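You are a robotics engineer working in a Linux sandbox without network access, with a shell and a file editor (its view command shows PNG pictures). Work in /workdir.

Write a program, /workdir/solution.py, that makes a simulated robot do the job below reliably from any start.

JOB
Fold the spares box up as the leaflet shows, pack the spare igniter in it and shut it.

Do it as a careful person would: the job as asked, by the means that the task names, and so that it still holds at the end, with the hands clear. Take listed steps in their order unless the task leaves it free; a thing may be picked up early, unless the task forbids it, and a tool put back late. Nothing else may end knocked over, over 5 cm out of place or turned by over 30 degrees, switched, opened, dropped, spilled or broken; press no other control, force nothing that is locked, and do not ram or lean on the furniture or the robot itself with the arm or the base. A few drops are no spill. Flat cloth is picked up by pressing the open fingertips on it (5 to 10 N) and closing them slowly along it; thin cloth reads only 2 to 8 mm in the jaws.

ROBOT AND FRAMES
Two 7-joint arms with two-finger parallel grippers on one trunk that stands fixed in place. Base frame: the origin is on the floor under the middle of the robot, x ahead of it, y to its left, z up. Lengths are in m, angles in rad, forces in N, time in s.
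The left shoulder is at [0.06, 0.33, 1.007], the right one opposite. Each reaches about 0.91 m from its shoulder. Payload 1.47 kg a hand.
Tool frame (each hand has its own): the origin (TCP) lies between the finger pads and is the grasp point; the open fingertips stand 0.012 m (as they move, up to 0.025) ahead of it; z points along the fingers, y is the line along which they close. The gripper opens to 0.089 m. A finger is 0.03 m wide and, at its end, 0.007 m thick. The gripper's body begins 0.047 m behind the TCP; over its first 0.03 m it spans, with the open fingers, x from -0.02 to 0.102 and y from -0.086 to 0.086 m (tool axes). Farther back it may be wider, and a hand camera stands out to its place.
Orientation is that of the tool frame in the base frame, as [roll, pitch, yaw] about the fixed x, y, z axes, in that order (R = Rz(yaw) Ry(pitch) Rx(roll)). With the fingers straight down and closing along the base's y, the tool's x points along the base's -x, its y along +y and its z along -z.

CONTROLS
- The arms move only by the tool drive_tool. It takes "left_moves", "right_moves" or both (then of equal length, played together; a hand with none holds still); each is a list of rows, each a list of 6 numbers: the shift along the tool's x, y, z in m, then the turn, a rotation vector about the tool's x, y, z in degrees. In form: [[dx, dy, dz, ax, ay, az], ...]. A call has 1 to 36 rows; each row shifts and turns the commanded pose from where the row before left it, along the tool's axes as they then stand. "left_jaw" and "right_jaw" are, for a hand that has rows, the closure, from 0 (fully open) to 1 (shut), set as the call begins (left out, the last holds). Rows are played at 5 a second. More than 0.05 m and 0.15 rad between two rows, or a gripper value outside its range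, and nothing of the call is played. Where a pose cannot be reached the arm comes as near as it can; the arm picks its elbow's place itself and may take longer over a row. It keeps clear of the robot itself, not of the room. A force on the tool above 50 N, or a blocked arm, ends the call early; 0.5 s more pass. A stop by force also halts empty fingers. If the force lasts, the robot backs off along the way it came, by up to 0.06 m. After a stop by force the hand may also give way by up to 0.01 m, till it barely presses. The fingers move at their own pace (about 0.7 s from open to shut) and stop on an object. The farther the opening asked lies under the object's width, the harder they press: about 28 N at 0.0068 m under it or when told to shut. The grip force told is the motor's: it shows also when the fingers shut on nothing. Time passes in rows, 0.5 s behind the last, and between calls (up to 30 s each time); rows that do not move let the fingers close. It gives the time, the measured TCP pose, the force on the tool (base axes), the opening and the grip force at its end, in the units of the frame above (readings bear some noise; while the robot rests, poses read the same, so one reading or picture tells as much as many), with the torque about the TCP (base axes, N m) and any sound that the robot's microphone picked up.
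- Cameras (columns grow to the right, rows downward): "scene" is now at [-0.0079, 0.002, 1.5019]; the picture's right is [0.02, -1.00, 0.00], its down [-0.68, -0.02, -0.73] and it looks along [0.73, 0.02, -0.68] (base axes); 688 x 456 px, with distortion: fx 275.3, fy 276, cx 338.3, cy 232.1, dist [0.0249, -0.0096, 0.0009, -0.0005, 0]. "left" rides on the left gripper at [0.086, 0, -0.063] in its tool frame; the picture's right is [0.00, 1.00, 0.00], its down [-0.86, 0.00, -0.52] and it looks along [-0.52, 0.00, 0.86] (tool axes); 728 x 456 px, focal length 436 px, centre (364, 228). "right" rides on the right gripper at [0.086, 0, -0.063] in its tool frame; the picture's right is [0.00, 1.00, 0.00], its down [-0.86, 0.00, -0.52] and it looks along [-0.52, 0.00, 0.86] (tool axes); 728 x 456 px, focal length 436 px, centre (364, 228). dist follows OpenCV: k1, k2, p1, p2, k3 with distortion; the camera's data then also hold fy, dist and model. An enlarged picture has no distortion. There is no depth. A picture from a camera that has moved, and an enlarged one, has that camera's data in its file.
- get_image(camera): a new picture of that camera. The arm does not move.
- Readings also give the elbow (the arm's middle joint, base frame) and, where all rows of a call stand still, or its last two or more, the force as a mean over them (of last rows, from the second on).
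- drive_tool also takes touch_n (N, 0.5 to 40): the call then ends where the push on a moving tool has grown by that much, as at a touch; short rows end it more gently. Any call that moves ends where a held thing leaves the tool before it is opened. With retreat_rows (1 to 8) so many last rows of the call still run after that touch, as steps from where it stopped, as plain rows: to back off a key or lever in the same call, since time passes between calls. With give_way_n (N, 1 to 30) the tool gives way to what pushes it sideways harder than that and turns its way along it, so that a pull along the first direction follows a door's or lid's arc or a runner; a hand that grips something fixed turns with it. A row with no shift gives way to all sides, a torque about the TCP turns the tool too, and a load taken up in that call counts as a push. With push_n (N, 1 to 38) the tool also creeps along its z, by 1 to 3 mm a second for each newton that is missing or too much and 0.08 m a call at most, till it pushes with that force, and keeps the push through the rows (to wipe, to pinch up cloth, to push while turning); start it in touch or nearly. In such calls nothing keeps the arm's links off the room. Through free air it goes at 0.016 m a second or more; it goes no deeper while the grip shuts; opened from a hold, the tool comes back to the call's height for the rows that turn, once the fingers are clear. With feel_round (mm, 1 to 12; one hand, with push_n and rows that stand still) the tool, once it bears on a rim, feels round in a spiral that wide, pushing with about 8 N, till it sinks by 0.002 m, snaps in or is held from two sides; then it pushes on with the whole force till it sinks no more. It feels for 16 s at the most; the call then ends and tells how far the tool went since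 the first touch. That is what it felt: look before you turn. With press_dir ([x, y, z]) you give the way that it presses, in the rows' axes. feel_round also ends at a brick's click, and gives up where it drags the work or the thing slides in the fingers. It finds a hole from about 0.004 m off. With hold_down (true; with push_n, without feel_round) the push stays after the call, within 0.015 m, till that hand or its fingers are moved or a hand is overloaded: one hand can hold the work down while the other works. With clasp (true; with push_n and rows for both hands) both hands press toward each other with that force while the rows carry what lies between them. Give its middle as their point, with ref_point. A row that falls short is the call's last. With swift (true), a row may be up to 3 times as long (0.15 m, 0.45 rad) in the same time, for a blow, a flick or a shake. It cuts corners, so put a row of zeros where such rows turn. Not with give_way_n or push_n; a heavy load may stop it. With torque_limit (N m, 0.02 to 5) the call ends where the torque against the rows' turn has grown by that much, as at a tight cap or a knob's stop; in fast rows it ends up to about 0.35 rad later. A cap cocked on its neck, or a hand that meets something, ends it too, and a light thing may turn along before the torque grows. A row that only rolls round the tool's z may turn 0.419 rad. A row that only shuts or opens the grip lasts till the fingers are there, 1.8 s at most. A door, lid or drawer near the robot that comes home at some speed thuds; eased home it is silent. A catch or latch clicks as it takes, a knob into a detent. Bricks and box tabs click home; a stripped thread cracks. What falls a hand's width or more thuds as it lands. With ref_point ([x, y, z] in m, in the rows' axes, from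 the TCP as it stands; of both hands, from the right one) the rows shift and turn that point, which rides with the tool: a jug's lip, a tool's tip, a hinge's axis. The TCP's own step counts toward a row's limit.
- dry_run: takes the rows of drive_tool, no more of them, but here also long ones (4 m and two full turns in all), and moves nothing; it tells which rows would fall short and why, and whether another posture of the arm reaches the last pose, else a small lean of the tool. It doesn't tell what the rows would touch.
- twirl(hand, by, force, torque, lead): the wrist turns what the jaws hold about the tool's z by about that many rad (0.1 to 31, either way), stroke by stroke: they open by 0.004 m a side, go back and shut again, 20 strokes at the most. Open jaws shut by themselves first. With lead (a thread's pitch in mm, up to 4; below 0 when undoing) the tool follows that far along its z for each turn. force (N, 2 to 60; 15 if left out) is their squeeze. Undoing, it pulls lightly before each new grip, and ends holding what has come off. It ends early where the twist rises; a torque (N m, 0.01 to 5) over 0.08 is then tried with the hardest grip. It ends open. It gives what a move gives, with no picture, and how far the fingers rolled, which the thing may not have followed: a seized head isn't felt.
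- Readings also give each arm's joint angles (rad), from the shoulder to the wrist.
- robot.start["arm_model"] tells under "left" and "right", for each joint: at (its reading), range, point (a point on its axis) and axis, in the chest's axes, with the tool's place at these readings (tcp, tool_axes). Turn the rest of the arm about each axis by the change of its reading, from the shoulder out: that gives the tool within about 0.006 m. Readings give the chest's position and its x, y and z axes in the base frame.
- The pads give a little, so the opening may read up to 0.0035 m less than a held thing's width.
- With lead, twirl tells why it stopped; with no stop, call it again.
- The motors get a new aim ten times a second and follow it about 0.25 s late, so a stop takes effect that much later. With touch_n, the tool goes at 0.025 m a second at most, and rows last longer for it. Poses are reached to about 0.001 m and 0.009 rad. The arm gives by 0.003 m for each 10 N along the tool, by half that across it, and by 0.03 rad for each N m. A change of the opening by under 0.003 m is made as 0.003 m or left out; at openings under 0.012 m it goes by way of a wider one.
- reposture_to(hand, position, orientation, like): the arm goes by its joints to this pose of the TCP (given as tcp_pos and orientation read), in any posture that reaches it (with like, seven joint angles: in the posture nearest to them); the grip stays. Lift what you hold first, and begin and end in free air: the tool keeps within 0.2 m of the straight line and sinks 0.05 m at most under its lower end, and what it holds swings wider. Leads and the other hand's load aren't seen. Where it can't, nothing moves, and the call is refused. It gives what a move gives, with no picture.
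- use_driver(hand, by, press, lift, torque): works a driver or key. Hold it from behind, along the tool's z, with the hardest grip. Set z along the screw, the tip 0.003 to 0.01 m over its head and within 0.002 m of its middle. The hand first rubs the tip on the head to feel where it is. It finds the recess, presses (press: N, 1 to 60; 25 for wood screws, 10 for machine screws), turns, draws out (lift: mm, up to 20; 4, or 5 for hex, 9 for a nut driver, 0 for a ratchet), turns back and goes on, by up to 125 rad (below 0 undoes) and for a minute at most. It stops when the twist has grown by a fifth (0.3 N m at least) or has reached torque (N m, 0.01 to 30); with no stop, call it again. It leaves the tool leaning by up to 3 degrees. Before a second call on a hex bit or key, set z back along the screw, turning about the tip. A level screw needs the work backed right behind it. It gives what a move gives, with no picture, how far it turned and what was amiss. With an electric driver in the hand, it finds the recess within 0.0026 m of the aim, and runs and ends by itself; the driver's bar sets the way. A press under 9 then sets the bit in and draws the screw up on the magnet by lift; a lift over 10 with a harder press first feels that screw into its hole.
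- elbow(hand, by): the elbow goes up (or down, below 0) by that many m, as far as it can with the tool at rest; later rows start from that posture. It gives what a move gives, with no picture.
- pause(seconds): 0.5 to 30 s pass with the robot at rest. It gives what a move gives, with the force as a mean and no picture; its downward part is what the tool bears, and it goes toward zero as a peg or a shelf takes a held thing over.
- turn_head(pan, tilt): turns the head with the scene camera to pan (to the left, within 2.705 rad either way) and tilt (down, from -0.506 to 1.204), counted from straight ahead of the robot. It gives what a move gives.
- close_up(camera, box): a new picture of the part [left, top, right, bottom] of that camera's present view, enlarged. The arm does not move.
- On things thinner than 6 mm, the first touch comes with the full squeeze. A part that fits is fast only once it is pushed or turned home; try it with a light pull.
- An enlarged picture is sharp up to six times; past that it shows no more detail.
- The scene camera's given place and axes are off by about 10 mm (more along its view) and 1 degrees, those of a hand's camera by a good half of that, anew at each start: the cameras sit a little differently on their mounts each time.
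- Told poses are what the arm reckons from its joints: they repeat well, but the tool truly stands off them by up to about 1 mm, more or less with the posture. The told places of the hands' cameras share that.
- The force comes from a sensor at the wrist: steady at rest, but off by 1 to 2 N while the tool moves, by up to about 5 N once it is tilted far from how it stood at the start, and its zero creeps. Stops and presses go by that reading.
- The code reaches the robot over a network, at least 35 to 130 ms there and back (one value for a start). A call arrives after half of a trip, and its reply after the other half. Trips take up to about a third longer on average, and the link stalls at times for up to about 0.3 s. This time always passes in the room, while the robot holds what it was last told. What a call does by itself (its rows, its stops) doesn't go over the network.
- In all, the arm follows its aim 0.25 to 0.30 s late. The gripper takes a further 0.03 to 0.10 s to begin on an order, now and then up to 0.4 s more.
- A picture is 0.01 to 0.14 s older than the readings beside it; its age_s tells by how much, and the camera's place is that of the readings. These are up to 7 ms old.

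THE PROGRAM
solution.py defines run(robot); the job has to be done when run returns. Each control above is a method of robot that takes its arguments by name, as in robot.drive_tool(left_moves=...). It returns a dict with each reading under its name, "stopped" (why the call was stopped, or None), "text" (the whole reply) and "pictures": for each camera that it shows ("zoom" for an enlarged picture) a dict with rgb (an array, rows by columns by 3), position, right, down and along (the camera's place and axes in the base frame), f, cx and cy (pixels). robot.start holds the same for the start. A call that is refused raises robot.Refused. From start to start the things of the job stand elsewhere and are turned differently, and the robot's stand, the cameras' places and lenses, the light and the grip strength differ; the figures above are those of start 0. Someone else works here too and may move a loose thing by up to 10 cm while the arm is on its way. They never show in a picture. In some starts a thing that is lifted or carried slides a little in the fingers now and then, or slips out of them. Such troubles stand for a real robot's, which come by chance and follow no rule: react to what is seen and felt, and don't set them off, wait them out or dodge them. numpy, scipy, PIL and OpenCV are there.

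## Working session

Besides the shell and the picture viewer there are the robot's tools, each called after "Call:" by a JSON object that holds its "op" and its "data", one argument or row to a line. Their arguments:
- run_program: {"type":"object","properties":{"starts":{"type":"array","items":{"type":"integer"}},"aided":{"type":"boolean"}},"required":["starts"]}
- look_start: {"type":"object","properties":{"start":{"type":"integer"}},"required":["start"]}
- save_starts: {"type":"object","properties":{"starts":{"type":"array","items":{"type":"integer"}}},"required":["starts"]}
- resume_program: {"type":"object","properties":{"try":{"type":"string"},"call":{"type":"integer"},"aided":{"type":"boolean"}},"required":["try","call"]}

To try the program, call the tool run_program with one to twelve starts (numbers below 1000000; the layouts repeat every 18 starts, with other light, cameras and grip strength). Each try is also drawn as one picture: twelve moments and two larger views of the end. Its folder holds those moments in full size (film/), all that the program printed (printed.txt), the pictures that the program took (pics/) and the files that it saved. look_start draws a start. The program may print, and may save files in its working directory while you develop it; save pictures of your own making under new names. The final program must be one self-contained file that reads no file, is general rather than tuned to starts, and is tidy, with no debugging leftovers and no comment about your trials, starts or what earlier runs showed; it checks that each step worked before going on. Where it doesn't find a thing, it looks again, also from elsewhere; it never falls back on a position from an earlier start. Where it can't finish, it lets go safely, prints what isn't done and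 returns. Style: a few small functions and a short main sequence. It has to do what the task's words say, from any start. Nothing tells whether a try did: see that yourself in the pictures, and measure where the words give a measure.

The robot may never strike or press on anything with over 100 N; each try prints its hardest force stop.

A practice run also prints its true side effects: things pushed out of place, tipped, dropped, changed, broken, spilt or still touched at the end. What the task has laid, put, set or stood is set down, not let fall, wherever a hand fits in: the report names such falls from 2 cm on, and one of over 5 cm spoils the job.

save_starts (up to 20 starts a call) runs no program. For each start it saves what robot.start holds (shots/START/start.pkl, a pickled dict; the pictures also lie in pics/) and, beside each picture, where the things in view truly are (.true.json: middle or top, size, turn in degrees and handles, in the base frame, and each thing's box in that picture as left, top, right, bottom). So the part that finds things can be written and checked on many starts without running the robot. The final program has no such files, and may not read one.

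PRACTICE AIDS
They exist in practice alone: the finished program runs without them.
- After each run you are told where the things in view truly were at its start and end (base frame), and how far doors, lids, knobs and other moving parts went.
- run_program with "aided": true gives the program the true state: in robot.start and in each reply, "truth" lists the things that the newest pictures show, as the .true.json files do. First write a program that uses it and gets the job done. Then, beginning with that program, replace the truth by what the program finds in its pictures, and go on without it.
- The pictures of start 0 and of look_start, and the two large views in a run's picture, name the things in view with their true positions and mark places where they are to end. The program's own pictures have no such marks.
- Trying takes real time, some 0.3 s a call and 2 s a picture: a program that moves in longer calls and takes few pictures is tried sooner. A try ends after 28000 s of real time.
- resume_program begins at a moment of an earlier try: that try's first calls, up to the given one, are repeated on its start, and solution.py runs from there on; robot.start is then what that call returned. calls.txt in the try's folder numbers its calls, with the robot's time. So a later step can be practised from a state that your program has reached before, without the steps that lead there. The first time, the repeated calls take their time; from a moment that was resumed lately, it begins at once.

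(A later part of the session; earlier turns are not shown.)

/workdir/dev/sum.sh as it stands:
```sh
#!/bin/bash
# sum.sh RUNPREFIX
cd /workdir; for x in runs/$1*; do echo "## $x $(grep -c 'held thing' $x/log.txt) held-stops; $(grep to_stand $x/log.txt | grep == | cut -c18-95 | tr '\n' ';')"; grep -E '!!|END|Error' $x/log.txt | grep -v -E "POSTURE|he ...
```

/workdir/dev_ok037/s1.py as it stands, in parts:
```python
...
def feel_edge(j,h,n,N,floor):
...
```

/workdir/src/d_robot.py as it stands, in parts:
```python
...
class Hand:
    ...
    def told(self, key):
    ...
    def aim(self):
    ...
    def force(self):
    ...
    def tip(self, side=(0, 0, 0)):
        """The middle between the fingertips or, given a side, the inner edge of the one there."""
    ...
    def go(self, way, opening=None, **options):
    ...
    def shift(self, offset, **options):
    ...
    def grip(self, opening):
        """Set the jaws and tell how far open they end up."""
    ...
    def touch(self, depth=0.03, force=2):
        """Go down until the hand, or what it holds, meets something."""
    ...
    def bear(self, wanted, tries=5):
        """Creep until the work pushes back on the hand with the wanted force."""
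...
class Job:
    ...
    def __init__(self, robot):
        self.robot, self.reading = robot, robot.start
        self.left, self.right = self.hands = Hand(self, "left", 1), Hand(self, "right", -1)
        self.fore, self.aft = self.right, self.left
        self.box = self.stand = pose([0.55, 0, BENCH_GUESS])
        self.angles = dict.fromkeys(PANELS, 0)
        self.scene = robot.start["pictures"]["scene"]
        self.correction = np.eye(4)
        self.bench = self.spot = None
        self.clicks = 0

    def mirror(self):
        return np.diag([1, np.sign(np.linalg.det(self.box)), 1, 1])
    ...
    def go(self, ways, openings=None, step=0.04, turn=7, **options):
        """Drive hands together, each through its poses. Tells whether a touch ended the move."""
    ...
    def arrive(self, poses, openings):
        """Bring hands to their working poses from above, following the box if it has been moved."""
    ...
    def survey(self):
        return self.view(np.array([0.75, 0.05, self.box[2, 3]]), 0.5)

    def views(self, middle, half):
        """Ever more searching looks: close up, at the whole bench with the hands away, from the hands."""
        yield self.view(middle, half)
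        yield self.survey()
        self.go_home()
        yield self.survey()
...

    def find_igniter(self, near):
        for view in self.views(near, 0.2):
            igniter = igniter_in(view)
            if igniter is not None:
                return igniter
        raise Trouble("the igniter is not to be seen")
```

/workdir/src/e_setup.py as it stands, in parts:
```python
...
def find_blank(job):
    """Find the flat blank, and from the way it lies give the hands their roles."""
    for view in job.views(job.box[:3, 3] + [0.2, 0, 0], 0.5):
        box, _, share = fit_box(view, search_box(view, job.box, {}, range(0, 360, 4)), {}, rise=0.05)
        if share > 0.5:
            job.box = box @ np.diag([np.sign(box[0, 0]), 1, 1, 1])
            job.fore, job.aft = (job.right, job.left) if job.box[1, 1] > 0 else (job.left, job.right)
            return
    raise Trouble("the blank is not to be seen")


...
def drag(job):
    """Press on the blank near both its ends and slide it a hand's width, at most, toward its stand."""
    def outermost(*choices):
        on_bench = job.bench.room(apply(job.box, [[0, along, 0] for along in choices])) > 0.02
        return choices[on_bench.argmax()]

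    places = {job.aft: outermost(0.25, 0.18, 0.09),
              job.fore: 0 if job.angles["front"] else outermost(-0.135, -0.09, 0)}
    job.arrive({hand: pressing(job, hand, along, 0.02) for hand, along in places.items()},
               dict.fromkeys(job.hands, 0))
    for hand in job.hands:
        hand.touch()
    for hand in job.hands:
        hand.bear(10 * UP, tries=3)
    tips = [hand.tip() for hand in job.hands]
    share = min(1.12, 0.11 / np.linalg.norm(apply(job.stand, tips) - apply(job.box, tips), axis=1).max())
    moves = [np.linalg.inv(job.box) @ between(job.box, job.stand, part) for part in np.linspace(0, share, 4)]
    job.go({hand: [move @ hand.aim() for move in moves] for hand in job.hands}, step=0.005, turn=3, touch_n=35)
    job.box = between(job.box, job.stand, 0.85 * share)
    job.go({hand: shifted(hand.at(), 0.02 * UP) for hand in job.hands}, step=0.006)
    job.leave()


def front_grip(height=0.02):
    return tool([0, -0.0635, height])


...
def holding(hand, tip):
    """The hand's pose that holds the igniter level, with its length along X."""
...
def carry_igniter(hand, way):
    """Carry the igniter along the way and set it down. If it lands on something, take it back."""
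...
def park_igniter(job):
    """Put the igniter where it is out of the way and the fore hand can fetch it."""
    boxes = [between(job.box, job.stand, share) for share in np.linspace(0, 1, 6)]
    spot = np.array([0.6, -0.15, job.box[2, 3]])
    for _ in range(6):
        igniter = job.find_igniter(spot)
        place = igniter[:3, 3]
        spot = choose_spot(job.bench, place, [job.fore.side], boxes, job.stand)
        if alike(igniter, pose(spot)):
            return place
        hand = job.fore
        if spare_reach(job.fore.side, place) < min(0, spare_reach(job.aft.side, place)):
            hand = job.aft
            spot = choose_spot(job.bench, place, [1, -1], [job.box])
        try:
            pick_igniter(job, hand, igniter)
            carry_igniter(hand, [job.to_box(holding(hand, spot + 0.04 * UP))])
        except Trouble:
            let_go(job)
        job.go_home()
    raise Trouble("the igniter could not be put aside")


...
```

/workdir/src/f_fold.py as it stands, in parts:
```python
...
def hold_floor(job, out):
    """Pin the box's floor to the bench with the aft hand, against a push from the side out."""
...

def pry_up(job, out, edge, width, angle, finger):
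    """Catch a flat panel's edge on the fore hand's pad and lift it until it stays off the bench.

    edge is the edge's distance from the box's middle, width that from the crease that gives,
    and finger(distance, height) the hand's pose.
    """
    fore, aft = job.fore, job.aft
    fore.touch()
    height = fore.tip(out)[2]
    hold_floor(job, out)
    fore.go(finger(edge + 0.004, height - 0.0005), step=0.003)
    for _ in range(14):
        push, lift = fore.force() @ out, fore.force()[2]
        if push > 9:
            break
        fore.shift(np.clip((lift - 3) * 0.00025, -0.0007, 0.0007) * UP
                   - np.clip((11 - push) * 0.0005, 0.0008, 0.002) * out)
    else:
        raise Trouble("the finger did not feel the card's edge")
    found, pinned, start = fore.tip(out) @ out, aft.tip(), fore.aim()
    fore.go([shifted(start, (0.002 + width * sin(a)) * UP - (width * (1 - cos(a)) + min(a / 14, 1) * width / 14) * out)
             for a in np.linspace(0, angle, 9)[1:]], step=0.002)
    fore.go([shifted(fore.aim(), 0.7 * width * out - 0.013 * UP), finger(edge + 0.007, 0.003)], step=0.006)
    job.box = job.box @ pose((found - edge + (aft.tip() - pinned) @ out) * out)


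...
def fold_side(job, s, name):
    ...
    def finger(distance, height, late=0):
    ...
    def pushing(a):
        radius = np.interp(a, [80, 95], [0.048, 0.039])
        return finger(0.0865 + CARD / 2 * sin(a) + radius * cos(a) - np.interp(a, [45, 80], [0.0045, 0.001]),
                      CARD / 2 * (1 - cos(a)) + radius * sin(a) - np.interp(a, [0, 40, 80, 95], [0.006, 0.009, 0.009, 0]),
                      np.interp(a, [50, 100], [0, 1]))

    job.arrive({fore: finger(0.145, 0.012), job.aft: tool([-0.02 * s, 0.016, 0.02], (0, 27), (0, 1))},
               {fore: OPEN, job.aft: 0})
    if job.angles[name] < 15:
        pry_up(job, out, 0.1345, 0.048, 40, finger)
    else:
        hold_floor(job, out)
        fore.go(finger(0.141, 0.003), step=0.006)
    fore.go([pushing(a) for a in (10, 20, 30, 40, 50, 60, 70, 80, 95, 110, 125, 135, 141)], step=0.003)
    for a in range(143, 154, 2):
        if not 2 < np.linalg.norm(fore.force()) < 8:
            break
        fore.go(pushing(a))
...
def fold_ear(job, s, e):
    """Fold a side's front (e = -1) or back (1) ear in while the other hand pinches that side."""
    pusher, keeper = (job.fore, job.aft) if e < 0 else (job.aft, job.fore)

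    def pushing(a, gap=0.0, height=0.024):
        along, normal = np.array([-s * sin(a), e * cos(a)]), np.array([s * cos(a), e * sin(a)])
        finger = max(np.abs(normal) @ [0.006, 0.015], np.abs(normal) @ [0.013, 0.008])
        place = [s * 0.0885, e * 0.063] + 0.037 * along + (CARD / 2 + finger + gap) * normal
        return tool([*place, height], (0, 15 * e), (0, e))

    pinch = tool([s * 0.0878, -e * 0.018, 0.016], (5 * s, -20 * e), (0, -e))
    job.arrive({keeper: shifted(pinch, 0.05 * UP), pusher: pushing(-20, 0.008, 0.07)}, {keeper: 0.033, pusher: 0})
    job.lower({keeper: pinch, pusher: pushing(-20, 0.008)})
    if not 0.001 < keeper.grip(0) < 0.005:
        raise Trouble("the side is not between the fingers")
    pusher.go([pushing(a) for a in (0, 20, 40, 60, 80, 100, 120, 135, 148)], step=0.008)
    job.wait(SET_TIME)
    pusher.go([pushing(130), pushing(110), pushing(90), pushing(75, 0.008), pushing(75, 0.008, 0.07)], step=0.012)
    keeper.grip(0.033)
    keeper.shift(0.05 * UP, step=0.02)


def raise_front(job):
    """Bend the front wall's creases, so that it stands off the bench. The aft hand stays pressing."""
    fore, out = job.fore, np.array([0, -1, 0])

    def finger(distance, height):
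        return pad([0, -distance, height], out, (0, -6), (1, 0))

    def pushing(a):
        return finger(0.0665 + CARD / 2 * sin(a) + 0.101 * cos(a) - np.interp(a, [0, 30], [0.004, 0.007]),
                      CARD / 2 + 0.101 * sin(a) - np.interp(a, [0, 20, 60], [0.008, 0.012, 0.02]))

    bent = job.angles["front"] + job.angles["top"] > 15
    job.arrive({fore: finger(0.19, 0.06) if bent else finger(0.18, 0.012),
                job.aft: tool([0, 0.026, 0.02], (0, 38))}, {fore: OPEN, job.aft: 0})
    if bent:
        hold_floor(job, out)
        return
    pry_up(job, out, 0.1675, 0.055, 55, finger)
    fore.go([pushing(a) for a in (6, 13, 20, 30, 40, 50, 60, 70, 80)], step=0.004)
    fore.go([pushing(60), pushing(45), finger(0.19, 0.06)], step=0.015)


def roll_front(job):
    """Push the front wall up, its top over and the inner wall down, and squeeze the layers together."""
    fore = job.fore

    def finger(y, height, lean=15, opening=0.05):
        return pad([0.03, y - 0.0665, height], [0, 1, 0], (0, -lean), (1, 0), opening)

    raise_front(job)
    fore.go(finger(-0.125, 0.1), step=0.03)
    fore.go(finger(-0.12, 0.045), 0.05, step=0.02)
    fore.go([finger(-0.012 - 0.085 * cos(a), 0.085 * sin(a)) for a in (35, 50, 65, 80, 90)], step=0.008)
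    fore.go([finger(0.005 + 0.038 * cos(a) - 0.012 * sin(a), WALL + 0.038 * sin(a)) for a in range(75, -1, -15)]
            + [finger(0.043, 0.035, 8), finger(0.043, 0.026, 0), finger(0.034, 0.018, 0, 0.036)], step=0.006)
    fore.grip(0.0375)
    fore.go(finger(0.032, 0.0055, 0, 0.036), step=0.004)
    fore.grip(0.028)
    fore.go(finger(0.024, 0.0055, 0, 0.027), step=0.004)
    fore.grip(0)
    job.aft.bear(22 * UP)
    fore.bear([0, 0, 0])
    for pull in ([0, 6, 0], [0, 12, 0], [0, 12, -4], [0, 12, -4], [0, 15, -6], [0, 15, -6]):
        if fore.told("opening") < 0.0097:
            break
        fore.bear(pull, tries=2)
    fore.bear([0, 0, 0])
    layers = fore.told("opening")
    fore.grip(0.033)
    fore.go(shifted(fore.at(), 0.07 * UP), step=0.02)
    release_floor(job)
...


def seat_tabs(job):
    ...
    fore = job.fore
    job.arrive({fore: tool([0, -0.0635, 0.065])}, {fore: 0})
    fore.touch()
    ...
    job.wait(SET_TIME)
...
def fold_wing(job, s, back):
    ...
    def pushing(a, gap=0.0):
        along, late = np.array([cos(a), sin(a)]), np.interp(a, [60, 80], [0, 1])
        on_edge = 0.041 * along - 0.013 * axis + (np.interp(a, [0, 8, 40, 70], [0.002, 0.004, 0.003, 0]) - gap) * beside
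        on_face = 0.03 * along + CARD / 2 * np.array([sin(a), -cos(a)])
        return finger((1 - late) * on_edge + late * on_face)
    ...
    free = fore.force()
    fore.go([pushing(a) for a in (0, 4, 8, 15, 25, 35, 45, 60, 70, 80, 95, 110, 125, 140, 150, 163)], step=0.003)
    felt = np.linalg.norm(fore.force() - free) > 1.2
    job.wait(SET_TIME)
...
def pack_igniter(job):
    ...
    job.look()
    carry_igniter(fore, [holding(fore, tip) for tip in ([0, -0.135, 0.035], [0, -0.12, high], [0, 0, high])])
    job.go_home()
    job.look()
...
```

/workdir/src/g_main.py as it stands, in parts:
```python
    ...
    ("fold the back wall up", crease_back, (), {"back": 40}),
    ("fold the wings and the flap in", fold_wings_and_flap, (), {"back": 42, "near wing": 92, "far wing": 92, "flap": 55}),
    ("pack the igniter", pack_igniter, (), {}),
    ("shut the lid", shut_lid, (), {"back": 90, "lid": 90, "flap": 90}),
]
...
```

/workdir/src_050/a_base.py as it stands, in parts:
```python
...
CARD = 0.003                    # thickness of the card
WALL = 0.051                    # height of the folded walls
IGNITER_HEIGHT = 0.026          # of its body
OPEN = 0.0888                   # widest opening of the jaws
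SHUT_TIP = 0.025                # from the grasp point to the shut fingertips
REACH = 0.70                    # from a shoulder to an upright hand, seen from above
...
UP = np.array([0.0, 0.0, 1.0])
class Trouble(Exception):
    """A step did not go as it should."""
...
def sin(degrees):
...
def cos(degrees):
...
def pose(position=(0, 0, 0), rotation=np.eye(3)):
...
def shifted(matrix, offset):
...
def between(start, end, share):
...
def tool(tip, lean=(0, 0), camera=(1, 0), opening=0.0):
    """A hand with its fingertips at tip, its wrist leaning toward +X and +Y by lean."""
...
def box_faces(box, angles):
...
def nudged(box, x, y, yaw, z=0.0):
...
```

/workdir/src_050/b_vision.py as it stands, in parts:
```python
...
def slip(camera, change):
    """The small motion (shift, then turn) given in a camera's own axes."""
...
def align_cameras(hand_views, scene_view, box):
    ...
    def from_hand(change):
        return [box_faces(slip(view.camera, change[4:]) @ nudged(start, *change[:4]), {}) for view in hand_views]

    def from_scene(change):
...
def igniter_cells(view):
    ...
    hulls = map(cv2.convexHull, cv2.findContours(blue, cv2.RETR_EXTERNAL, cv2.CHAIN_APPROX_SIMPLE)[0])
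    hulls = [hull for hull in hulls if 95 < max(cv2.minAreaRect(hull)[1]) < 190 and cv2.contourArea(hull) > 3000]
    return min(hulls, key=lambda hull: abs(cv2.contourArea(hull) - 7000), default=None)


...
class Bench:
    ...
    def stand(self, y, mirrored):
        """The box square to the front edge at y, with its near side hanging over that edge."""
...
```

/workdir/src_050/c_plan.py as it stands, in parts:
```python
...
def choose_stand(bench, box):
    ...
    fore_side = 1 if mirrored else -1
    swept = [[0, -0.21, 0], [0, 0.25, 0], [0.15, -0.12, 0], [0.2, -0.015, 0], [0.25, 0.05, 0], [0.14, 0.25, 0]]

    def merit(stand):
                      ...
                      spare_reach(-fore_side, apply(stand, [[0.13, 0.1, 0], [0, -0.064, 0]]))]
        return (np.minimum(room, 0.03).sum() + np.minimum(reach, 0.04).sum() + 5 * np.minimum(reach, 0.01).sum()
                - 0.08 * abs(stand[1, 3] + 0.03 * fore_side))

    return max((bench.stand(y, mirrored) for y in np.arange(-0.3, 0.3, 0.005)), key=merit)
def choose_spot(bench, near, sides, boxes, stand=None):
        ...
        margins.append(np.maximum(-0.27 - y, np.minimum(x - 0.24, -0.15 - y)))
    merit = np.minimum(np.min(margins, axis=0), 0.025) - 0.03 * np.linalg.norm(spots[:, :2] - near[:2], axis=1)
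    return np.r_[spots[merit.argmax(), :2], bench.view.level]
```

```bash
cd /workdir && cp -r src src_058 && python3 - <<'EOF'
def sub(f,*pairs):
    s=open(f).read()
    for a,b in pairs:
        assert s.count(a)==1,(f,a,s.count(a)); s=s.replace(a,b)
    open(f,'w').write(s)
sub('src/a_base.py',
('''WALL = 0.051                    # height of the folded walls
''','''WALL = 0.051                    # height of the folded walls
HALF_WIDTH = 0.0865             # from the floor's middle to a side's crease
HALF_DEPTH = 0.0665             # and to the front or back wall's crease
'''))
sub('src/b_vision.py',
('''        return [box_faces(slip(view.camera, change[4:]) @ nudged(start, *change[:4]), {}) for view in hand_views]
''','''        place = nudged(start, *change[:4])
        return [box_faces(slip(view.camera, change[4:]) @ place, {}) for view in hand_views]
'''),
('''    hulls = [hull for hull in hulls if 95 < max(cv2.minAreaRect(hull)[1]) < 190 and cv2.contourArea(hull) > 3000]
''','''    hulls = [hull for hull in hulls
             if 95 < max(cv2.minAreaRect(hull)[1]) < 190 and cv2.contourArea(hull) > 3000]
'''))
sub('src/c_plan.py',
('''    swept = [[0, -0.21, 0], [0, 0.25, 0], [0.15, -0.12, 0], [0.2, -0.015, 0], [0.25, 0.05, 0], [0.14, 0.25, 0]]
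''','''    swept = [[0, -0.21, 0], [0.15, -0.12, 0], [0.2, -0.015, 0],
             [0.25, 0.05, 0], [0.14, 0.25, 0], [0, 0.25, 0]]
'''),
('''        return (np.minimum(room, 0.03).sum() + np.minimum(reach, 0.04).sum() + 5 * np.minimum(reach, 0.01).sum()
                - 0.08 * abs(stand[1, 3] + 0.03 * fore_side))
''','''        ease = np.minimum(reach, 0.04) + 5 * np.minimum(reach, 0.01)
        return np.minimum(room, 0.03).sum() + ease.sum() - 0.08 * abs(stand[1, 3] + 0.03 * fore_side)
'''),
('''    merit = np.minimum(np.min(margins, axis=0), 0.025) - 0.03 * np.linalg.norm(spots[:, :2] - near[:2], axis=1)
''','''    distance = np.linalg.norm(spots[:, :2] - near[:2], axis=1)
    merit = np.minimum(np.min(margins, axis=0), 0.025) - 0.03 * distance
'''))
sub('src/d_robot.py',
('''        return self.view(np.array([0.75, 0.05, self.box[2, 3]]), 0.5)

    def views(self, middle, half):
        """Ever more searching looks: close up, at the whole bench with the hands away, from the hands."""
        yield self.view(middle, half)
''','''        return self.view(np.array([0.75, 0.05, self.box[2, 3]]), 0.5)

    def views(self, middle=None, half=0.2):
        """Ever more searching looks: close up, at the whole bench with the hands away, from the hands."""
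        if middle is not None:
            yield self.view(middle, half)
'''),
('''    def find_igniter(self, near):
        for view in self.views(near, 0.2):''','''    def find_igniter(self, near=None):
        for view in self.views(near):'''))
sub('src/e_setup.py',
('''    for view in job.views(job.box[:3, 3] + [0.2, 0, 0], 0.5):''','''    for view in job.views():'''),
('''    spot = np.array([0.6, -0.15, job.box[2, 3]])
    for _ in range(6):
        igniter = job.find_igniter(spot)
''','''    spot = None
    for _ in range(6):
        igniter = job.find_igniter(spot)
'''),
('''    moves = [np.linalg.inv(job.box) @ between(job.box, job.stand, part) for part in np.linspace(0, share, 4)]
    job.go({hand: [move @ hand.aim() for move in moves] for hand in job.hands}, step=0.005, turn=3, touch_n=35)
''','''    way = np.linalg.inv(job.box) @ [between(job.box, job.stand, part) for part in np.linspace(0, share, 4)]
    job.go({hand: way @ hand.aim() for hand in job.hands}, step=0.005, turn=3, touch_n=35)
'''))
sub('src/g_main.py',
('''    ("fold the wings and the flap in", fold_wings_and_flap, (), {"back": 42, "near wing": 92, "far wing": 92, "flap": 55}),
''','''    ("fold the wings and the flap in", fold_wings_and_flap, (),
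     {"back": 42, "near wing": 92, "far wing": 92, "flap": 55}),
'''))
sub('src/f_fold.py',
('''def pry_up(job, out, edge, width, angle, finger):
    """Catch a flat panel's edge on the fore hand's pad and lift it until it stays off the bench.

    edge is the edge's distance from the box's middle, width that from the crease that gives,
    and finger(distance, height) the hand's pose.
    """
    fore, aft = job.fore, job.aft
    fore.touch()
    height = fore.tip(out)[2]
    hold_floor(job, out)
    fore.go(finger(edge + 0.004, height - 0.0005), step=0.003)
    for _ in range(14):
        push, lift = fore.force() @ out, fore.force()[2]
        if push > 9:
            break
        fore.shift(np.clip((lift - 3) * 0.00025, -0.0007, 0.0007) * UP
                   - np.clip((11 - push) * 0.0005, 0.0008, 0.002) * out)
    else:
        raise Trouble("the finger did not feel the card's edge")
    found, pinned, start = fore.tip(out) @ out, aft.tip(), fore.aim()
    fore.go([shifted(start, (0.002 + width * sin(a)) * UP - (width * (1 - cos(a)) + min(a / 14, 1) * width / 14) * out)
             for a in np.linspace(0, angle, 9)[1:]], step=0.002)
''','''def feel_edge(hand, out):
    """Slide a fingertip in along the bench until it presses firmly on the card's edge."""
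    for _ in range(14):
        push, lift = hand.force() @ out, hand.force()[2]
        if push > 9:
            return
        hand.shift(np.clip((lift - 3) * 0.00025, -0.0007, 0.0007) * UP
                   - np.clip((11 - push) * 0.0005, 0.0008, 0.002) * out)
    raise Trouble("the finger did not feel the card's edge")


def pry_up(job, out, edge, width, angle, finger):
    """Catch a flat panel's edge on the fore hand's pad and lift it until it stays off the bench.

    edge is the edge's distance from the box's middle, width that from the crease that gives,
    and finger(distance, height) the hand's pose.
    """
    def lifted(a):
        return (0.002 + width * sin(a)) * UP - width * (1 - cos(a) + min(a / 14, 1) / 14) * out

    fore, aft = job.fore, job.aft
    fore.touch()
    height = fore.tip(out)[2]
    hold_floor(job, out)
    fore.go(finger(edge + 0.004, height - 0.0005), step=0.003)
    feel_edge(fore, out)
    found, pinned = fore.tip(out) @ out, aft.tip()
    fore.go([shifted(fore.aim(), lifted(a)) for a in np.linspace(0, angle, 9)[1:]], step=0.002)
'''),
('''        radius = np.interp(a, [80, 95], [0.048, 0.039])
        return finger(0.0865 + CARD / 2 * sin(a) + radius * cos(a) - np.interp(a, [45, 80], [0.0045, 0.001]),
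                      CARD / 2 * (1 - cos(a)) + radius * sin(a) - np.interp(a, [0, 40, 80, 95], [0.006, 0.009, 0.009, 0]),
                      np.interp(a, [50, 100], [0, 1]))
''','''        radius = np.interp(a, [80, 95], [0.048, 0.039])
        inset = np.interp(a, [45, 80], [0.0045, 0.001])
        overlap = np.interp(a, [0, 40, 80, 95], [0.006, 0.009, 0.009, 0])
        return finger(HALF_WIDTH + CARD / 2 * sin(a) + radius * cos(a) - inset,
                      CARD / 2 * (1 - cos(a)) + radius * sin(a) - overlap, np.interp(a, [50, 100], [0, 1]))
'''),
('''pry_up(job, out, 0.1345, 0.048, 40, finger)''','''pry_up(job, out, HALF_WIDTH + 0.048, 0.048, 40, finger)'''),
('''    job.arrive({keeper: shifted(pinch, 0.05 * UP), pusher: pushing(-20, 0.008, 0.07)}, {keeper: 0.033, pusher: 0})
''','''    job.arrive({keeper: shifted(pinch, 0.05 * UP), pusher: pushing(-20, 0.008, 0.07)},
               {keeper: 0.033, pusher: 0})
'''),
('''    pusher.go([pushing(130), pushing(110), pushing(90), pushing(75, 0.008), pushing(75, 0.008, 0.07)], step=0.012)
''','''    pusher.go([*map(pushing, (130, 110, 90)), pushing(75, 0.008), pushing(75, 0.008, 0.07)], step=0.012)
'''),
('''        return finger(0.0665 + CARD / 2 * sin(a) + 0.101 * cos(a) - np.interp(a, [0, 30], [0.004, 0.007]),
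''','''        return finger(HALF_DEPTH + CARD / 2 * sin(a) + 0.101 * cos(a) - np.interp(a, [0, 30], [0.004, 0.007]),
'''),
('''pry_up(job, out, 0.1675, 0.055, 55, finger)''','''pry_up(job, out, HALF_DEPTH + 0.101, 0.055, 55, finger)'''),
('''def roll_front(job):
''','''def squeeze_front(job):
    """Pinch the front wall's layers together, pulling inward while the tabs drag. Tells their thickness."""
    fore = job.fore
    fore.grip(0)
    job.aft.bear(22 * UP)
    fore.bear([0, 0, 0])
    for pull in ([0, 6, 0], [0, 12, 0], [0, 12, -4], [0, 12, -4], [0, 15, -6], [0, 15, -6]):
        if fore.told("opening") < 0.0097:
            break
        fore.bear(pull, tries=2)
    fore.bear([0, 0, 0])
    return fore.told("opening")


def roll_front(job):
'''),
('''y - 0.0665, height]''','''y - HALF_DEPTH, height]'''),
('''    fore.go([finger(0.005 + 0.038 * cos(a) - 0.012 * sin(a), WALL + 0.038 * sin(a)) for a in range(75, -1, -15)]
            + [finger(0.043, 0.035, 8), finger(0.043, 0.026, 0), finger(0.034, 0.018, 0, 0.036)], step=0.006)
''','''    over = [finger(0.005 + 0.038 * cos(a) - 0.012 * sin(a), WALL + 0.038 * sin(a))
            for a in range(75, -1, -15)]
    down = [finger(0.043, 0.035, 8), finger(0.043, 0.026, 0), finger(0.034, 0.018, 0, 0.036)]
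    fore.go(over + down, step=0.006)
'''),
('''    fore.grip(0)
    job.aft.bear(22 * UP)
    fore.bear([0, 0, 0])
    for pull in ([0, 6, 0], [0, 12, 0], [0, 12, -4], [0, 12, -4], [0, 15, -6], [0, 15, -6]):
        if fore.told("opening") < 0.0097:
            break
        fore.bear(pull, tries=2)
    fore.bear([0, 0, 0])
    layers = fore.told("opening")
''','''    layers = squeeze_front(job)
'''),
('''    job.arrive({fore: tool([0, -0.0635, 0.065])}, {fore: 0})''','''    job.arrive({fore: front_grip(0.065)}, {fore: 0})'''),
('''        on_edge = 0.041 * along - 0.013 * axis + (np.interp(a, [0, 8, 40, 70], [0.002, 0.004, 0.003, 0]) - gap) * beside
''','''        inset = np.interp(a, [0, 8, 40, 70], [0.002, 0.004, 0.003, 0]) - gap
        on_edge = 0.041 * along - 0.013 * axis + inset * beside
'''),
('''    fore.go([pushing(a) for a in (0, 4, 8, 15, 25, 35, 45, 60, 70, 80, 95, 110, 125, 140, 150, 163)], step=0.003)
''','''    stages = 0, 4, 8, 15, 25, 35, 45, 60, 70, 80, 95, 110, 125, 140, 150, 163
    fore.go([pushing(a) for a in stages], step=0.003)
'''),
('''    carry_igniter(fore, [holding(fore, tip) for tip in ([0, -0.135, 0.035], [0, -0.12, high], [0, 0, high])])
''','''    way = [0, -0.135, 0.035], [0, -0.12, high], [0, 0, high]
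    carry_igniter(fore, [holding(fore, tip) for tip in way])
'''))
sub('src/e_setup.py',('''    return tool([0, -0.0635, height])''','''    return tool([0, CARD - HALF_DEPTH, height])'''))
EOF
dev/mk.sh dev; awk 'length>110{print FILENAME": "FNR": "length": "$0}' src/*.py
```

```text
1439 solution.py
```

Call:
{"op": "run_program", "data": {
  "starts": [2004,2027,2009,2045,2038,2049],
  "aided": true
}}

```text
start 2004: the program ran to its end; ended at 338 s after 168 calls; force stops 0; side effects: none; picture: runs/062_start2004/film.png
truly, at the start (base frame, m): spares box middle [0.509, 0.024, 0.741], turned -22.0 degrees; spare igniter middle [0.65, -0.214, 0.756], turned -124.0 degrees; spares box inside top [0.509, 0.025, 0.743], turned -22.0 degrees; spares box left back ear middle [0.44, 0.149, 0.741], turned to 0.0 degrees (shut 90.0, open 0.0); spares box left lid wing middle [0.484, 0.227, 0.741], turned to 0.0 degrees (shut 90.0, open 0.0); spares box left side middle [0.406, 0.066, 0.741], turned to -0.0 degrees (shut 90.0, open 0.0); spares box back wall middle [0.543, 0.108, 0.741], turned to -0.0 degrees (shut 90.0, open 0.0); spares box lid middle [0.575, 0.187, 0.741], turned to -0.0 degrees (shut 90.0, open 0.0); spares box left front ear middle [0.371, -0.02, 0.741], turned to -0.0 degrees (shut 90.0, open 0.0); spares box lid flap middle [0.606, 0.262, 0.741], turned to 0.0 degrees (shut 90.0, open 0.0); spares box inner wall middle [0.454, -0.111, 0.741], turned to 0.0 degrees (shut 90.0, open 0.0); spares box front wall middle [0.474, -0.06, 0.741], turned to -0.0 degrees (shut 90.0, open 0.0); spares box right back ear middle [0.645, 0.066, 0.741], turned to 0.0 degrees (shut 90.0, open 0.0); spares box right lid wing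 middle [0.669, 0.152, 0.741], turned to 0.0 degrees (shut 90.0, open 0.0); spares box wall top middle [0.464, -0.086, 0.741], turned to -0.0 degrees (shut 90.0, open 0.0); spares box right side middle [0.611, -0.018, 0.741], turned to 0.0 degrees (shut 90.0, open 0.0)
truly, at the end (base frame, m): spares box middle [0.462, 0.032, 0.741], turned 0.0 degrees; spare igniter middle [0.65, -0.269, 0.756], turned -180.0 degrees; spares box inside top [0.462, 0.033, 0.743], turned 0.0 degrees; spares box lid flap middle [0.463, 0.289, 0.741], turned to -0.0 degrees (shut 90.0, open 0.0); spares box left lid wing middle [0.362, 0.211, 0.742], turned to 0.1 degrees (shut 90.0, open 0.0); spares box lid middle [0.462, 0.208, 0.742], turned to -0.0 degrees (shut 90.0, open 0.0); spares box left back ear middle [0.37, 0.122, 0.765], turned to -7.6 degrees (shut 90.0, open 0.0); spares box right lid wing middle [0.562, 0.211, 0.742], turned to 0.0 degrees (shut 90.0, open 0.0)
truly, parts that move: spares box left back ear turns from 90 (shut) to 0 (open) degrees: 0 at the start, -19 to 0.1 on the way, -7.6 at the end; spares box left lid wing turns from 90 (shut) to 0 (open) degrees: 0 at the start, 0 to 0.1 on the way, 0.1 at the end; spares box left side turns from 90 (shut) to 0 (open) degrees: -0 at the start, -0 to 142.9 on the way, 85.1 at the end; spares box back wall turns from 90 (shut) to 0 (open) degrees: -0 at the start, -0 to 0.1 on the way, 0 at the end; spares box lid turns from 90 (shut) to 0 (open) degrees: -0 at the start, -0.1 to -0 on the way, -0 at the end; spares box left front ear turns from 90 (shut) to 0 (open) degrees: -0 at the start, -19.1 to -0 on the way, -7.7 at the end; spares box lid flap turns from 90 (shut) to 0 (open) degrees: 0 at the start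, 0 to 0 on the way, -0 at the end; spares box inner wall turns from 90 (shut) to 0 (open) degrees: 0 at the start, 0 to 0.2 on the way, 0.1 at the end
Stopped because not standing as it should: near side. Not done: fold the near side up; fold the far side up; fold the near back ear in; fold the far back ear in; fold the near front ear in; fold the far front ear in; roll the front wall over the ears; seat the tabs in their slots; fold the back wall up; fold the wings and the flap in; pack the igniter; shut the lid.

start 2027: the program ran to its end; ended at 407 s after 185 calls; force stops 0; side effects: none; picture: runs/062_start2027/film.png
truly, at the start (base frame, m): spares box middle [0.449, 0.187, 0.741], turned 171.0 degrees; spare igniter middle [0.648, -0.221, 0.756], turned -129.0 degrees; spares box inside top [0.449, 0.185, 0.743], turned 171.0 degrees; spares box wall top middle [0.468, 0.304, 0.741], turned to -0.0 degrees (shut 90.0, open 0.0); spares box inner wall middle [0.473, 0.33, 0.741], turned to -0.0 degrees (shut 90.0, open 0.0); spares box left lid wing middle [0.519, -0.006, 0.741], turned to 0.0 degrees (shut 90.0, open 0.0); spares box front wall middle [0.464, 0.277, 0.741], turned to -0.0 degrees (shut 90.0, open 0.0); spares box lid flap middle [0.408, -0.067, 0.741], turned to 0.0 degrees (shut 90.0, open 0.0); spares box left front ear middle [0.573, 0.26, 0.741], turned to -0.0 degrees (shut 90.0, open 0.0); spares box lid middle [0.421, 0.013, 0.741], turned to -0.0 degrees (shut 90.0, open 0.0); spares box left side middle [0.558, 0.169, 0.741], turned to -0.0 degrees (shut 90.0, open 0.0); spares box right front ear middle [0.355, 0.296, 0.741], turned to -0.0 degrees (shut 90.0, open 0.0); spares box left back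 ear middle [0.544, 0.08, 0.741], turned to 0.0 degrees (shut 90.0, open 0.0); spares box back wall middle [0.434, 0.097, 0.741], turned to -0.0 degrees (shut 90.0, open 0.0); spares box right lid wing middle [0.322, 0.026, 0.741], turned to 0.0 degrees (shut 90.0, open 0.0); spares box right side middle [0.34, 0.205, 0.741], turned to -0.0 degrees (shut 90.0, open 0.0)
truly, at the end (base frame, m): spares box middle [0.414, -0.075, 0.742], turned 179.0 degrees; spare igniter middle [0.574, 0.41, 0.756], turned 180.0 degrees; spares box inside top [0.414, -0.077, 0.743], turned 179.0 degrees; spares box lid flap middle [0.409, -0.332, 0.742], turned to 0.0 degrees (shut 90.0, open 0.0); spares box right lid wing middle [0.311, -0.252, 0.742], turned to 0.1 degrees (shut 90.0, open 0.0); spares box lid middle [0.411, -0.251, 0.741], turned to 0.0 degrees (shut 90.0, open 0.0); spares box left lid wing middle [0.511, -0.256, 0.742], turned to 0.1 degrees (shut 90.0, open 0.0); spares box right back ear middle [0.321, -0.163, 0.765], turned to -6.0 degrees (shut 90.0, open 0.0); spares box back wall middle [0.412, -0.166, 0.742], turned to -0.0 degrees (shut 90.0, open 0.0); spares box left back ear middle [0.523, -0.168, 0.742], turned to 0.1 degrees (shut 90.0, open 0.0)
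truly, parts that move: spares box wall top turns from 90 (shut) to 0 (open) degrees: -0 at the start, -0.1 to 0.1 on the way, -0.1 at the end; spares box inner wall turns from 90 (shut) to 0 (open) degrees: -0 at the start, -0 to 0.1 on the way, 0.1 at the end; spares box left lid wing turns from 90 (shut) to 0 (open) degrees: 0 at the start, 0 to 0.1 on the way, 0.1 at the end; spares box front wall turns from 90 (shut) to 0 (open) degrees: -0 at the start, -0 to -0 on the way, 0 at the end; spares box lid flap turns from 90 (shut) to 0 (open) degrees: 0 at the start, -0.1 to 0 on the way, 0 at the end; spares box left front ear turns from 90 (shut) to 0 (open) degrees: -0 at the start, -0 to -0 on the way, 0 at the end; spares box lid turns from 90 (shut) to 0 (open) degrees: -0 at the start, -0.1 to -0 on the way, 0 at the end; spares box left side turns from 90 (shut) to 0 (open) degrees: -0 at the start, -0 to 0.1 on the way, 0.1 at the end
Stopped because not standing as it should: near side. Not done: fold the near side up; fold the far side up; fold the near back ear in; fold the far back ear in; fold the near front ear in; fold the far front ear in; roll the front wall over the ears; seat the tabs in their slots; fold the back wall up; fold the wings and the flap in; pack the igniter; shut the lid.

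start 2009: the program ran to its end; ended at 825 s after 362 calls; force stops 0; side effects: none; picture: runs/062_start2009/film.png
truly, at the start (base frame, m): spares box middle [0.449, 0.187, 0.741], turned 171.0 degrees; spare igniter middle [0.648, -0.221, 0.756], turned -129.0 degrees; spares box inside top [0.449, 0.185, 0.743], turned 171.0 degrees; spares box lid flap middle [0.408, -0.067, 0.741], turned to 0.0 degrees (shut 90.0, open 0.0); spares box lid middle [0.421, 0.013, 0.741], turned to -0.0 degrees (shut 90.0, open 0.0); spares box left lid wing middle [0.519, -0.006, 0.741], turned to 0.0 degrees (shut 90.0, open 0.0); spares box right side middle [0.34, 0.205, 0.741], turned to -0.0 degrees (shut 90.0, open 0.0); spares box front wall middle [0.464, 0.277, 0.741], turned to -0.0 degrees (shut 90.0, open 0.0); spares box right front ear middle [0.355, 0.296, 0.741], turned to -0.0 degrees (shut 90.0, open 0.0); spares box wall top middle [0.468, 0.304, 0.741], turned to -0.0 degrees (shut 90.0, open 0.0); spares box back wall middle [0.434, 0.097, 0.741], turned to -0.0 degrees (shut 90.0, open 0.0); spares box inner wall middle [0.473, 0.33, 0.741], turned to -0.0 degrees (shut 90.0, open 0.0); spares box right back ear middle [0.326, 0.116, 0.741], turned to 0.0 degrees (shut 90.0, open 0.0); spares box right lid wing middle [0.322, 0.026, 0.741], turned to 0.0 degrees (shut 90.0, open 0.0); spares box left side middle [0.558, 0.169, 0.741], turned to -0.0 degrees (shut 90.0, open 0.0); spares box left front ear middle [0.573, 0.26, 0.741], turned to -0.0 degrees (shut 90.0, open 0.0)
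truly, at the end (base frame, m): spares box middle [0.429, -0.1, 0.741], turned -180.0 degrees; spare igniter middle [0.429, -0.101, 0.759], turned 180.0 degrees; spares box back wall middle [0.429, -0.168, 0.766], turned to 87.4 degrees (shut 90.0, open 0.0); spares box lid middle [0.429, -0.107, 0.789], turned to 93.3 degrees (shut 90.0, open 0.0); spares box right lid wing middle [0.348, -0.105, 0.771], turned to 92.9 degrees (shut 90.0, open 0.0); spares box right side middle [0.342, -0.101, 0.766], turned to 89.3 degrees (shut 90.0, open 0.0)
truly, parts that move: spares box lid flap turns from 90 (shut) to 0 (open) degrees: 0 at the start, -0.1 to 104.4 on the way, 86.3 at the end; spares box lid turns from 90 (shut) to 0 (open) degrees: -0 at the start, -0.3 to 93.3 on the way, 93.3 at the end; spares box left lid wing turns from 90 (shut) to 0 (open) degrees: 0 at the start, 0 to 155.7 on the way, 92.4 at the end; spares box right side turns from 90 (shut) to 0 (open) degrees: -0 at the start, -0 to 138.4 on the way, 89.3 at the end; spares box front wall turns from 90 (shut) to 0 (open) degrees: -0 at the start, -0 to 90.6 on the way, 89.4 at the end; spares box right front ear turns from 90 (shut) to 0 (open) degrees: -0 at the start, -8.1 to 146.7 on the way, 89.6 at the end; spares box wall top turns from 90 (shut) to 0 (open) degrees: -0 at the start, -0 to 98.4 on the way, 87.7 at the end; spares box back wall turns from 90 (shut) to 0 (open) degrees: -0 at the start, -0.1 to 90.5 on the way, 87.4 at the end

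start 2045: the program ran to its end; ended at 678 s after 333 calls; force stops 0; side effects: none; picture: runs/062_start2045/film.png
truly, at the start (base frame, m): spares box middle [0.449, 0.187, 0.741], turned 171.0 degrees; spare igniter middle [0.648, -0.221, 0.756], turned -129.0 degrees; spares box inside top [0.449, 0.185, 0.743], turned 171.0 degrees; spares box wall top middle [0.468, 0.304, 0.741], turned to -0.0 degrees (shut 90.0, open 0.0); spares box inner wall middle [0.473, 0.33, 0.741], turned to -0.0 degrees (shut 90.0, open 0.0); spares box front wall middle [0.464, 0.277, 0.741], turned to -0.0 degrees (shut 90.0, open 0.0); spares box right front ear middle [0.355, 0.296, 0.741], turned to -0.0 degrees (shut 90.0, open 0.0); spares box right side middle [0.34, 0.205, 0.741], turned to -0.0 degrees (shut 90.0, open 0.0); spares box left front ear middle [0.573, 0.26, 0.741], turned to -0.0 degrees (shut 90.0, open 0.0); spares box left lid wing middle [0.519, -0.006, 0.741], turned to 0.0 degrees (shut 90.0, open 0.0); spares box lid flap middle [0.408, -0.067, 0.741], turned to 0.0 degrees (shut 90.0, open 0.0); spares box left side middle [0.558, 0.169, 0.741], turned to -0.0 degrees (shut 90.0, open 0.0); spares box back wall middle [0.434, 0.097, 0.741], turned to -0.0 degrees (shut 90.0, open 0.0); spares box right back ear middle [0.326, 0.116, 0.741], turned to 0.0 degrees (shut 90.0, open 0.0); spares box lid middle [0.421, 0.013, 0.741], turned to -0.0 degrees (shut 90.0, open 0.0); spares box left back ear middle [0.544, 0.08, 0.741], turned to 0.0 degrees (shut 90.0, open 0.0)
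truly, at the end (base frame, m): spares box middle [0.422, -0.091, 0.742], turned 179.0 degrees; spare igniter middle [0.583, 0.41, 0.756], turned -180.0 degrees; spares box inside top [0.422, -0.093, 0.743], turned 179.0 degrees; spares box lid flap middle [0.418, -0.348, 0.742], turned to -0.0 degrees (shut 90.0, open 0.0); spares box right lid wing middle [0.319, -0.269, 0.742], turned to 0.1 degrees (shut 90.0, open 0.0); spares box lid middle [0.419, -0.267, 0.741], turned to 0.0 degrees (shut 90.0, open 0.0); spares box left lid wing middle [0.519, -0.271, 0.742], turned to 0.0 degrees (shut 90.0, open 0.0); spares box right back ear middle [0.358, -0.155, 0.769], turned to 85.7 degrees (shut 90.0, open 0.0); spares box back wall middle [0.42, -0.182, 0.741], turned to -0.0 degrees (shut 90.0, open 0.0); spares box left back ear middle [0.49, -0.157, 0.773], turned to 85.9 degrees (shut 90.0, open 0.0)
truly, parts that move: spares box wall top turns from 90 (shut) to 0 (open) degrees: -0 at the start, -0.1 to 61.2 on the way, 32 at the end; spares box inner wall turns from 90 (shut) to 0 (open) degrees: -0 at the start, -0 to 124 on the way, 73 at the end; spares box front wall turns from 90 (shut) to 0 (open) degrees: -0 at the start, -0.1 to 90.6 on the way, 14.5 at the end; spares box right front ear turns from 90 (shut) to 0 (open) degrees: -0 at the start, -10.2 to 144.8 on the way, 85.9 at the end; spares box right side turns from 90 (shut) to 0 (open) degrees: -0 at the start, -0 to 139.4 on the way, 82.6 at the end; spares box left front ear turns from 90 (shut) to 0 (open) degrees: -0 at the start, -10 to 144.4 on the way, 86 at the end; spares box left lid wing turns from 90 (shut) to 0 (open) degrees: 0 at the start, 0 to 0.1 on the way, 0 at the end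; spares box lid flap turns from 90 (shut) to 0 (open) degrees: 0 at the start, -0.1 to 0 on the way, -0 at the end
Stopped because the inner wall did not come down against the front wall. Not done: roll the front wall over the ears; seat the tabs in their slots; fold the back wall up; fold the wings and the flap in; pack the igniter; shut the lid.

start 2038: the program ran to its end; ended at 841 s after 373 calls; force stops 0; side effects: none; picture: runs/062_start2038/film.png
truly, at the start (base frame, m): spares box middle [0.537, 0.276, 0.741], turned -21.0 degrees; spare igniter middle [0.544, -0.068, 0.756], turned 88.0 degrees; spares box inside top [0.537, 0.278, 0.743], turned -21.0 degrees; spares box left back ear middle [0.465, 0.4, 0.741], turned to 0.0 degrees (shut 90.0, open 0.0); spares box left lid wing middle [0.507, 0.479, 0.741], turned to 0.0 degrees (shut 90.0, open 0.0); spares box back wall middle [0.569, 0.361, 0.741], turned to -0.0 degrees (shut 90.0, open 0.0); spares box lid middle [0.599, 0.441, 0.741], turned to -0.0 degrees (shut 90.0, open 0.0); spares box left side middle [0.433, 0.315, 0.741], turned to 0.0 degrees (shut 90.0, open 0.0); spares box lid flap middle [0.628, 0.517, 0.741], turned to 0.0 degrees (shut 90.0, open 0.0); spares box right lid wing middle [0.694, 0.408, 0.741], turned to 0.0 degrees (shut 90.0, open 0.0); spares box right back ear middle [0.672, 0.321, 0.741], turned to 0.0 degrees (shut 90.0, open 0.0); spares box left front ear middle [0.401, 0.229, 0.741], turned to -0.0 degrees (shut 90.0, open 0.0); spares box right side middle [0.64, 0.237, 0.741], turned to 0.0 degrees (shut 90.0, open 0.0); spares box front wall middle [0.505, 0.191, 0.741], turned to -0.0 degrees (shut 90.0, open 0.0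); spares box inner wall middle [0.485, 0.14, 0.741], turned to 0.0 degrees (shut 90.0, open 0.0); spares box wall top middle [0.495, 0.166, 0.741], turned to -0.0 degrees (shut 90.0, open 0.0)
truly, at the end (base frame, m): spares box middle [0.474, 0.032, 0.741], turned 1.0 degrees
truly, parts that move: spares box left back ear turns from 90 (shut) to 0 (open) degrees: 0 at the start, -8.6 to 145.1 on the way, 89.5 at the end; spares box left lid wing turns from 90 (shut) to 0 (open) degrees: 0 at the start, 0 to 151.5 on the way, 89.8 at the end; spares box back wall turns from 90 (shut) to 0 (open) degrees: -0 at the start, -0.1 to 90.5 on the way, 87.4 at the end; spares box lid turns from 90 (shut) to 0 (open) degrees: -0 at the start, -0.3 to 92.8 on the way, 92.8 at the end; spares box left side turns from 90 (shut) to 0 (open) degrees: 0 at the start, 0 to 138.7 on the way, 89.2 at the end; spares box lid flap turns from 90 (shut) to 0 (open) degrees: 0 at the start, -0.4 to 104.5 on the way, 86.8 at the end; spares box right lid wing turns from 90 (shut) to 0 (open) degrees: 0 at the start, 0 to 155.1 on the way, 91.8 at the end; spares box right back ear turns from 90 (shut) to 0 (open) degrees: 0 at the start, -20.1 to 145.4 on the way, 89.5 at the end

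start 2049: the program ran to its end; ended at 792 s after 347 calls; force stops 0; side effects: none; picture: runs/062_start2049/film.png
truly, at the start (base frame, m): spares box middle [0.394, 0.003, 0.741], turned -40.0 degrees; spare igniter middle [0.506, -0.19, 0.756], turned -64.0 degrees; spares box inside top [0.395, 0.004, 0.743], turned -40.0 degrees; spares box back wall middle [0.453, 0.072, 0.741], turned to -0.0 degrees (shut 90.0, open 0.0); spares box lid middle [0.509, 0.137, 0.741], turned to -0.0 degrees (shut 90.0, open 0.0); spares box left lid wing middle [0.435, 0.204, 0.741], turned to 0.0 degrees (shut 90.0, open 0.0); spares box left back ear middle [0.369, 0.143, 0.741], turned to 0.0 degrees (shut 90.0, open 0.0); spares box right front ear middle [0.418, -0.14, 0.741], turned to -0.0 degrees (shut 90.0, open 0.0); spares box lid flap middle [0.561, 0.198, 0.741], turned to 0.0 degrees (shut 90.0, open 0.0); spares box left side middle [0.31, 0.074, 0.741], turned to -0.0 degrees (shut 90.0, open 0.0); spares box right lid wing middle [0.587, 0.074, 0.741], turned to 0.0 degrees (shut 90.0, open 0.0); spares box right back ear middle [0.537, -0.001, 0.741], turned to 0.0 degrees (shut 90.0, open 0.0); spares box inner wall middle [0.3, -0.108, 0.741], turned to -0.0 degrees (shut 90.0, open 0.0); spares box wall top middle [0.318, -0.087, 0.741], turned to -0.0 degrees (shut 90.0, open 0.0); spares box front wall middle [0.335, -0.067, 0.741], turned to -0.0 degrees (shut 90.0, open 0.0); spares box right side middle [0.478, -0.069, 0.741], turned to -0.0 degrees (shut 90.0, open 0.0)
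truly, at the end (base frame, m): spares box middle [0.376, 0.031, 0.741], turned 1.0 degrees; spare igniter middle [0.379, 0.03, 0.759], turned 1.0 degrees; spares box inside top [0.376, 0.033, 0.743], turned 1.0 degrees; spares box back wall middle [0.376, 0.099, 0.766], turned to 87.4 degrees (shut 90.0, open 0.0)
truly, parts that move: spares box back wall turns from 90 (shut) to 0 (open) degrees: -0 at the start, -0.2 to 90.5 on the way, 87.4 at the end; spares box lid turns from 90 (shut) to 0 (open) degrees: -0 at the start, -0.3 to 92.9 on the way, 92.9 at the end; spares box left lid wing turns from 90 (shut) to 0 (open) degrees: 0 at the start, 0 to 154.8 on the way, 91.8 at the end; spares box left back ear turns from 90 (shut) to 0 (open) degrees: 0 at the start, -10.8 to 144.1 on the way, 89.4 at the end; spares box right front ear turns from 90 (shut) to 0 (open) degrees: -0 at the start, -19.7 to 145.3 on the way, 89.6 at the end; spares box lid flap turns from 90 (shut) to 0 (open) degrees: 0 at the start, 0 to 104.5 on the way, 86.7 at the end; spares box left side turns from 90 (shut) to 0 (open) degrees: -0 at the start, -0 to 139.7 on the way, 89.3 at the end; spares box right lid wing turns from 90 (shut) to 0 (open) degrees: 0 at the start, 0 to 155.3 on the way, 92.1 at the end
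```

```bash
cd /workdir && dev/sum.sh 059; python3 dev/drags.py 059; for x in runs/059*; do grep -h 'fit q' $x/log.txt | awk '{print $3}' | sort -n | head -5 | tr '\n' ' '; grep -h '   igniter' $x/log.txt | sed 's/.*err//' | tr -s ' ' | tr '\n' ' '; echo; done
```

```text
## runs/059*  held-stops; 
grep: runs/059*/log.txt: No such file or directory
grep: runs/059*/log.txt: No such file or directory
grep: runs/059*/log.txt: No such file or directory
grep: runs/059*/printed.txt: No such file or directory
grep: runs/059*/log.txt: No such file or directory
grep: runs/059*/log.txt: No such file or directory
```

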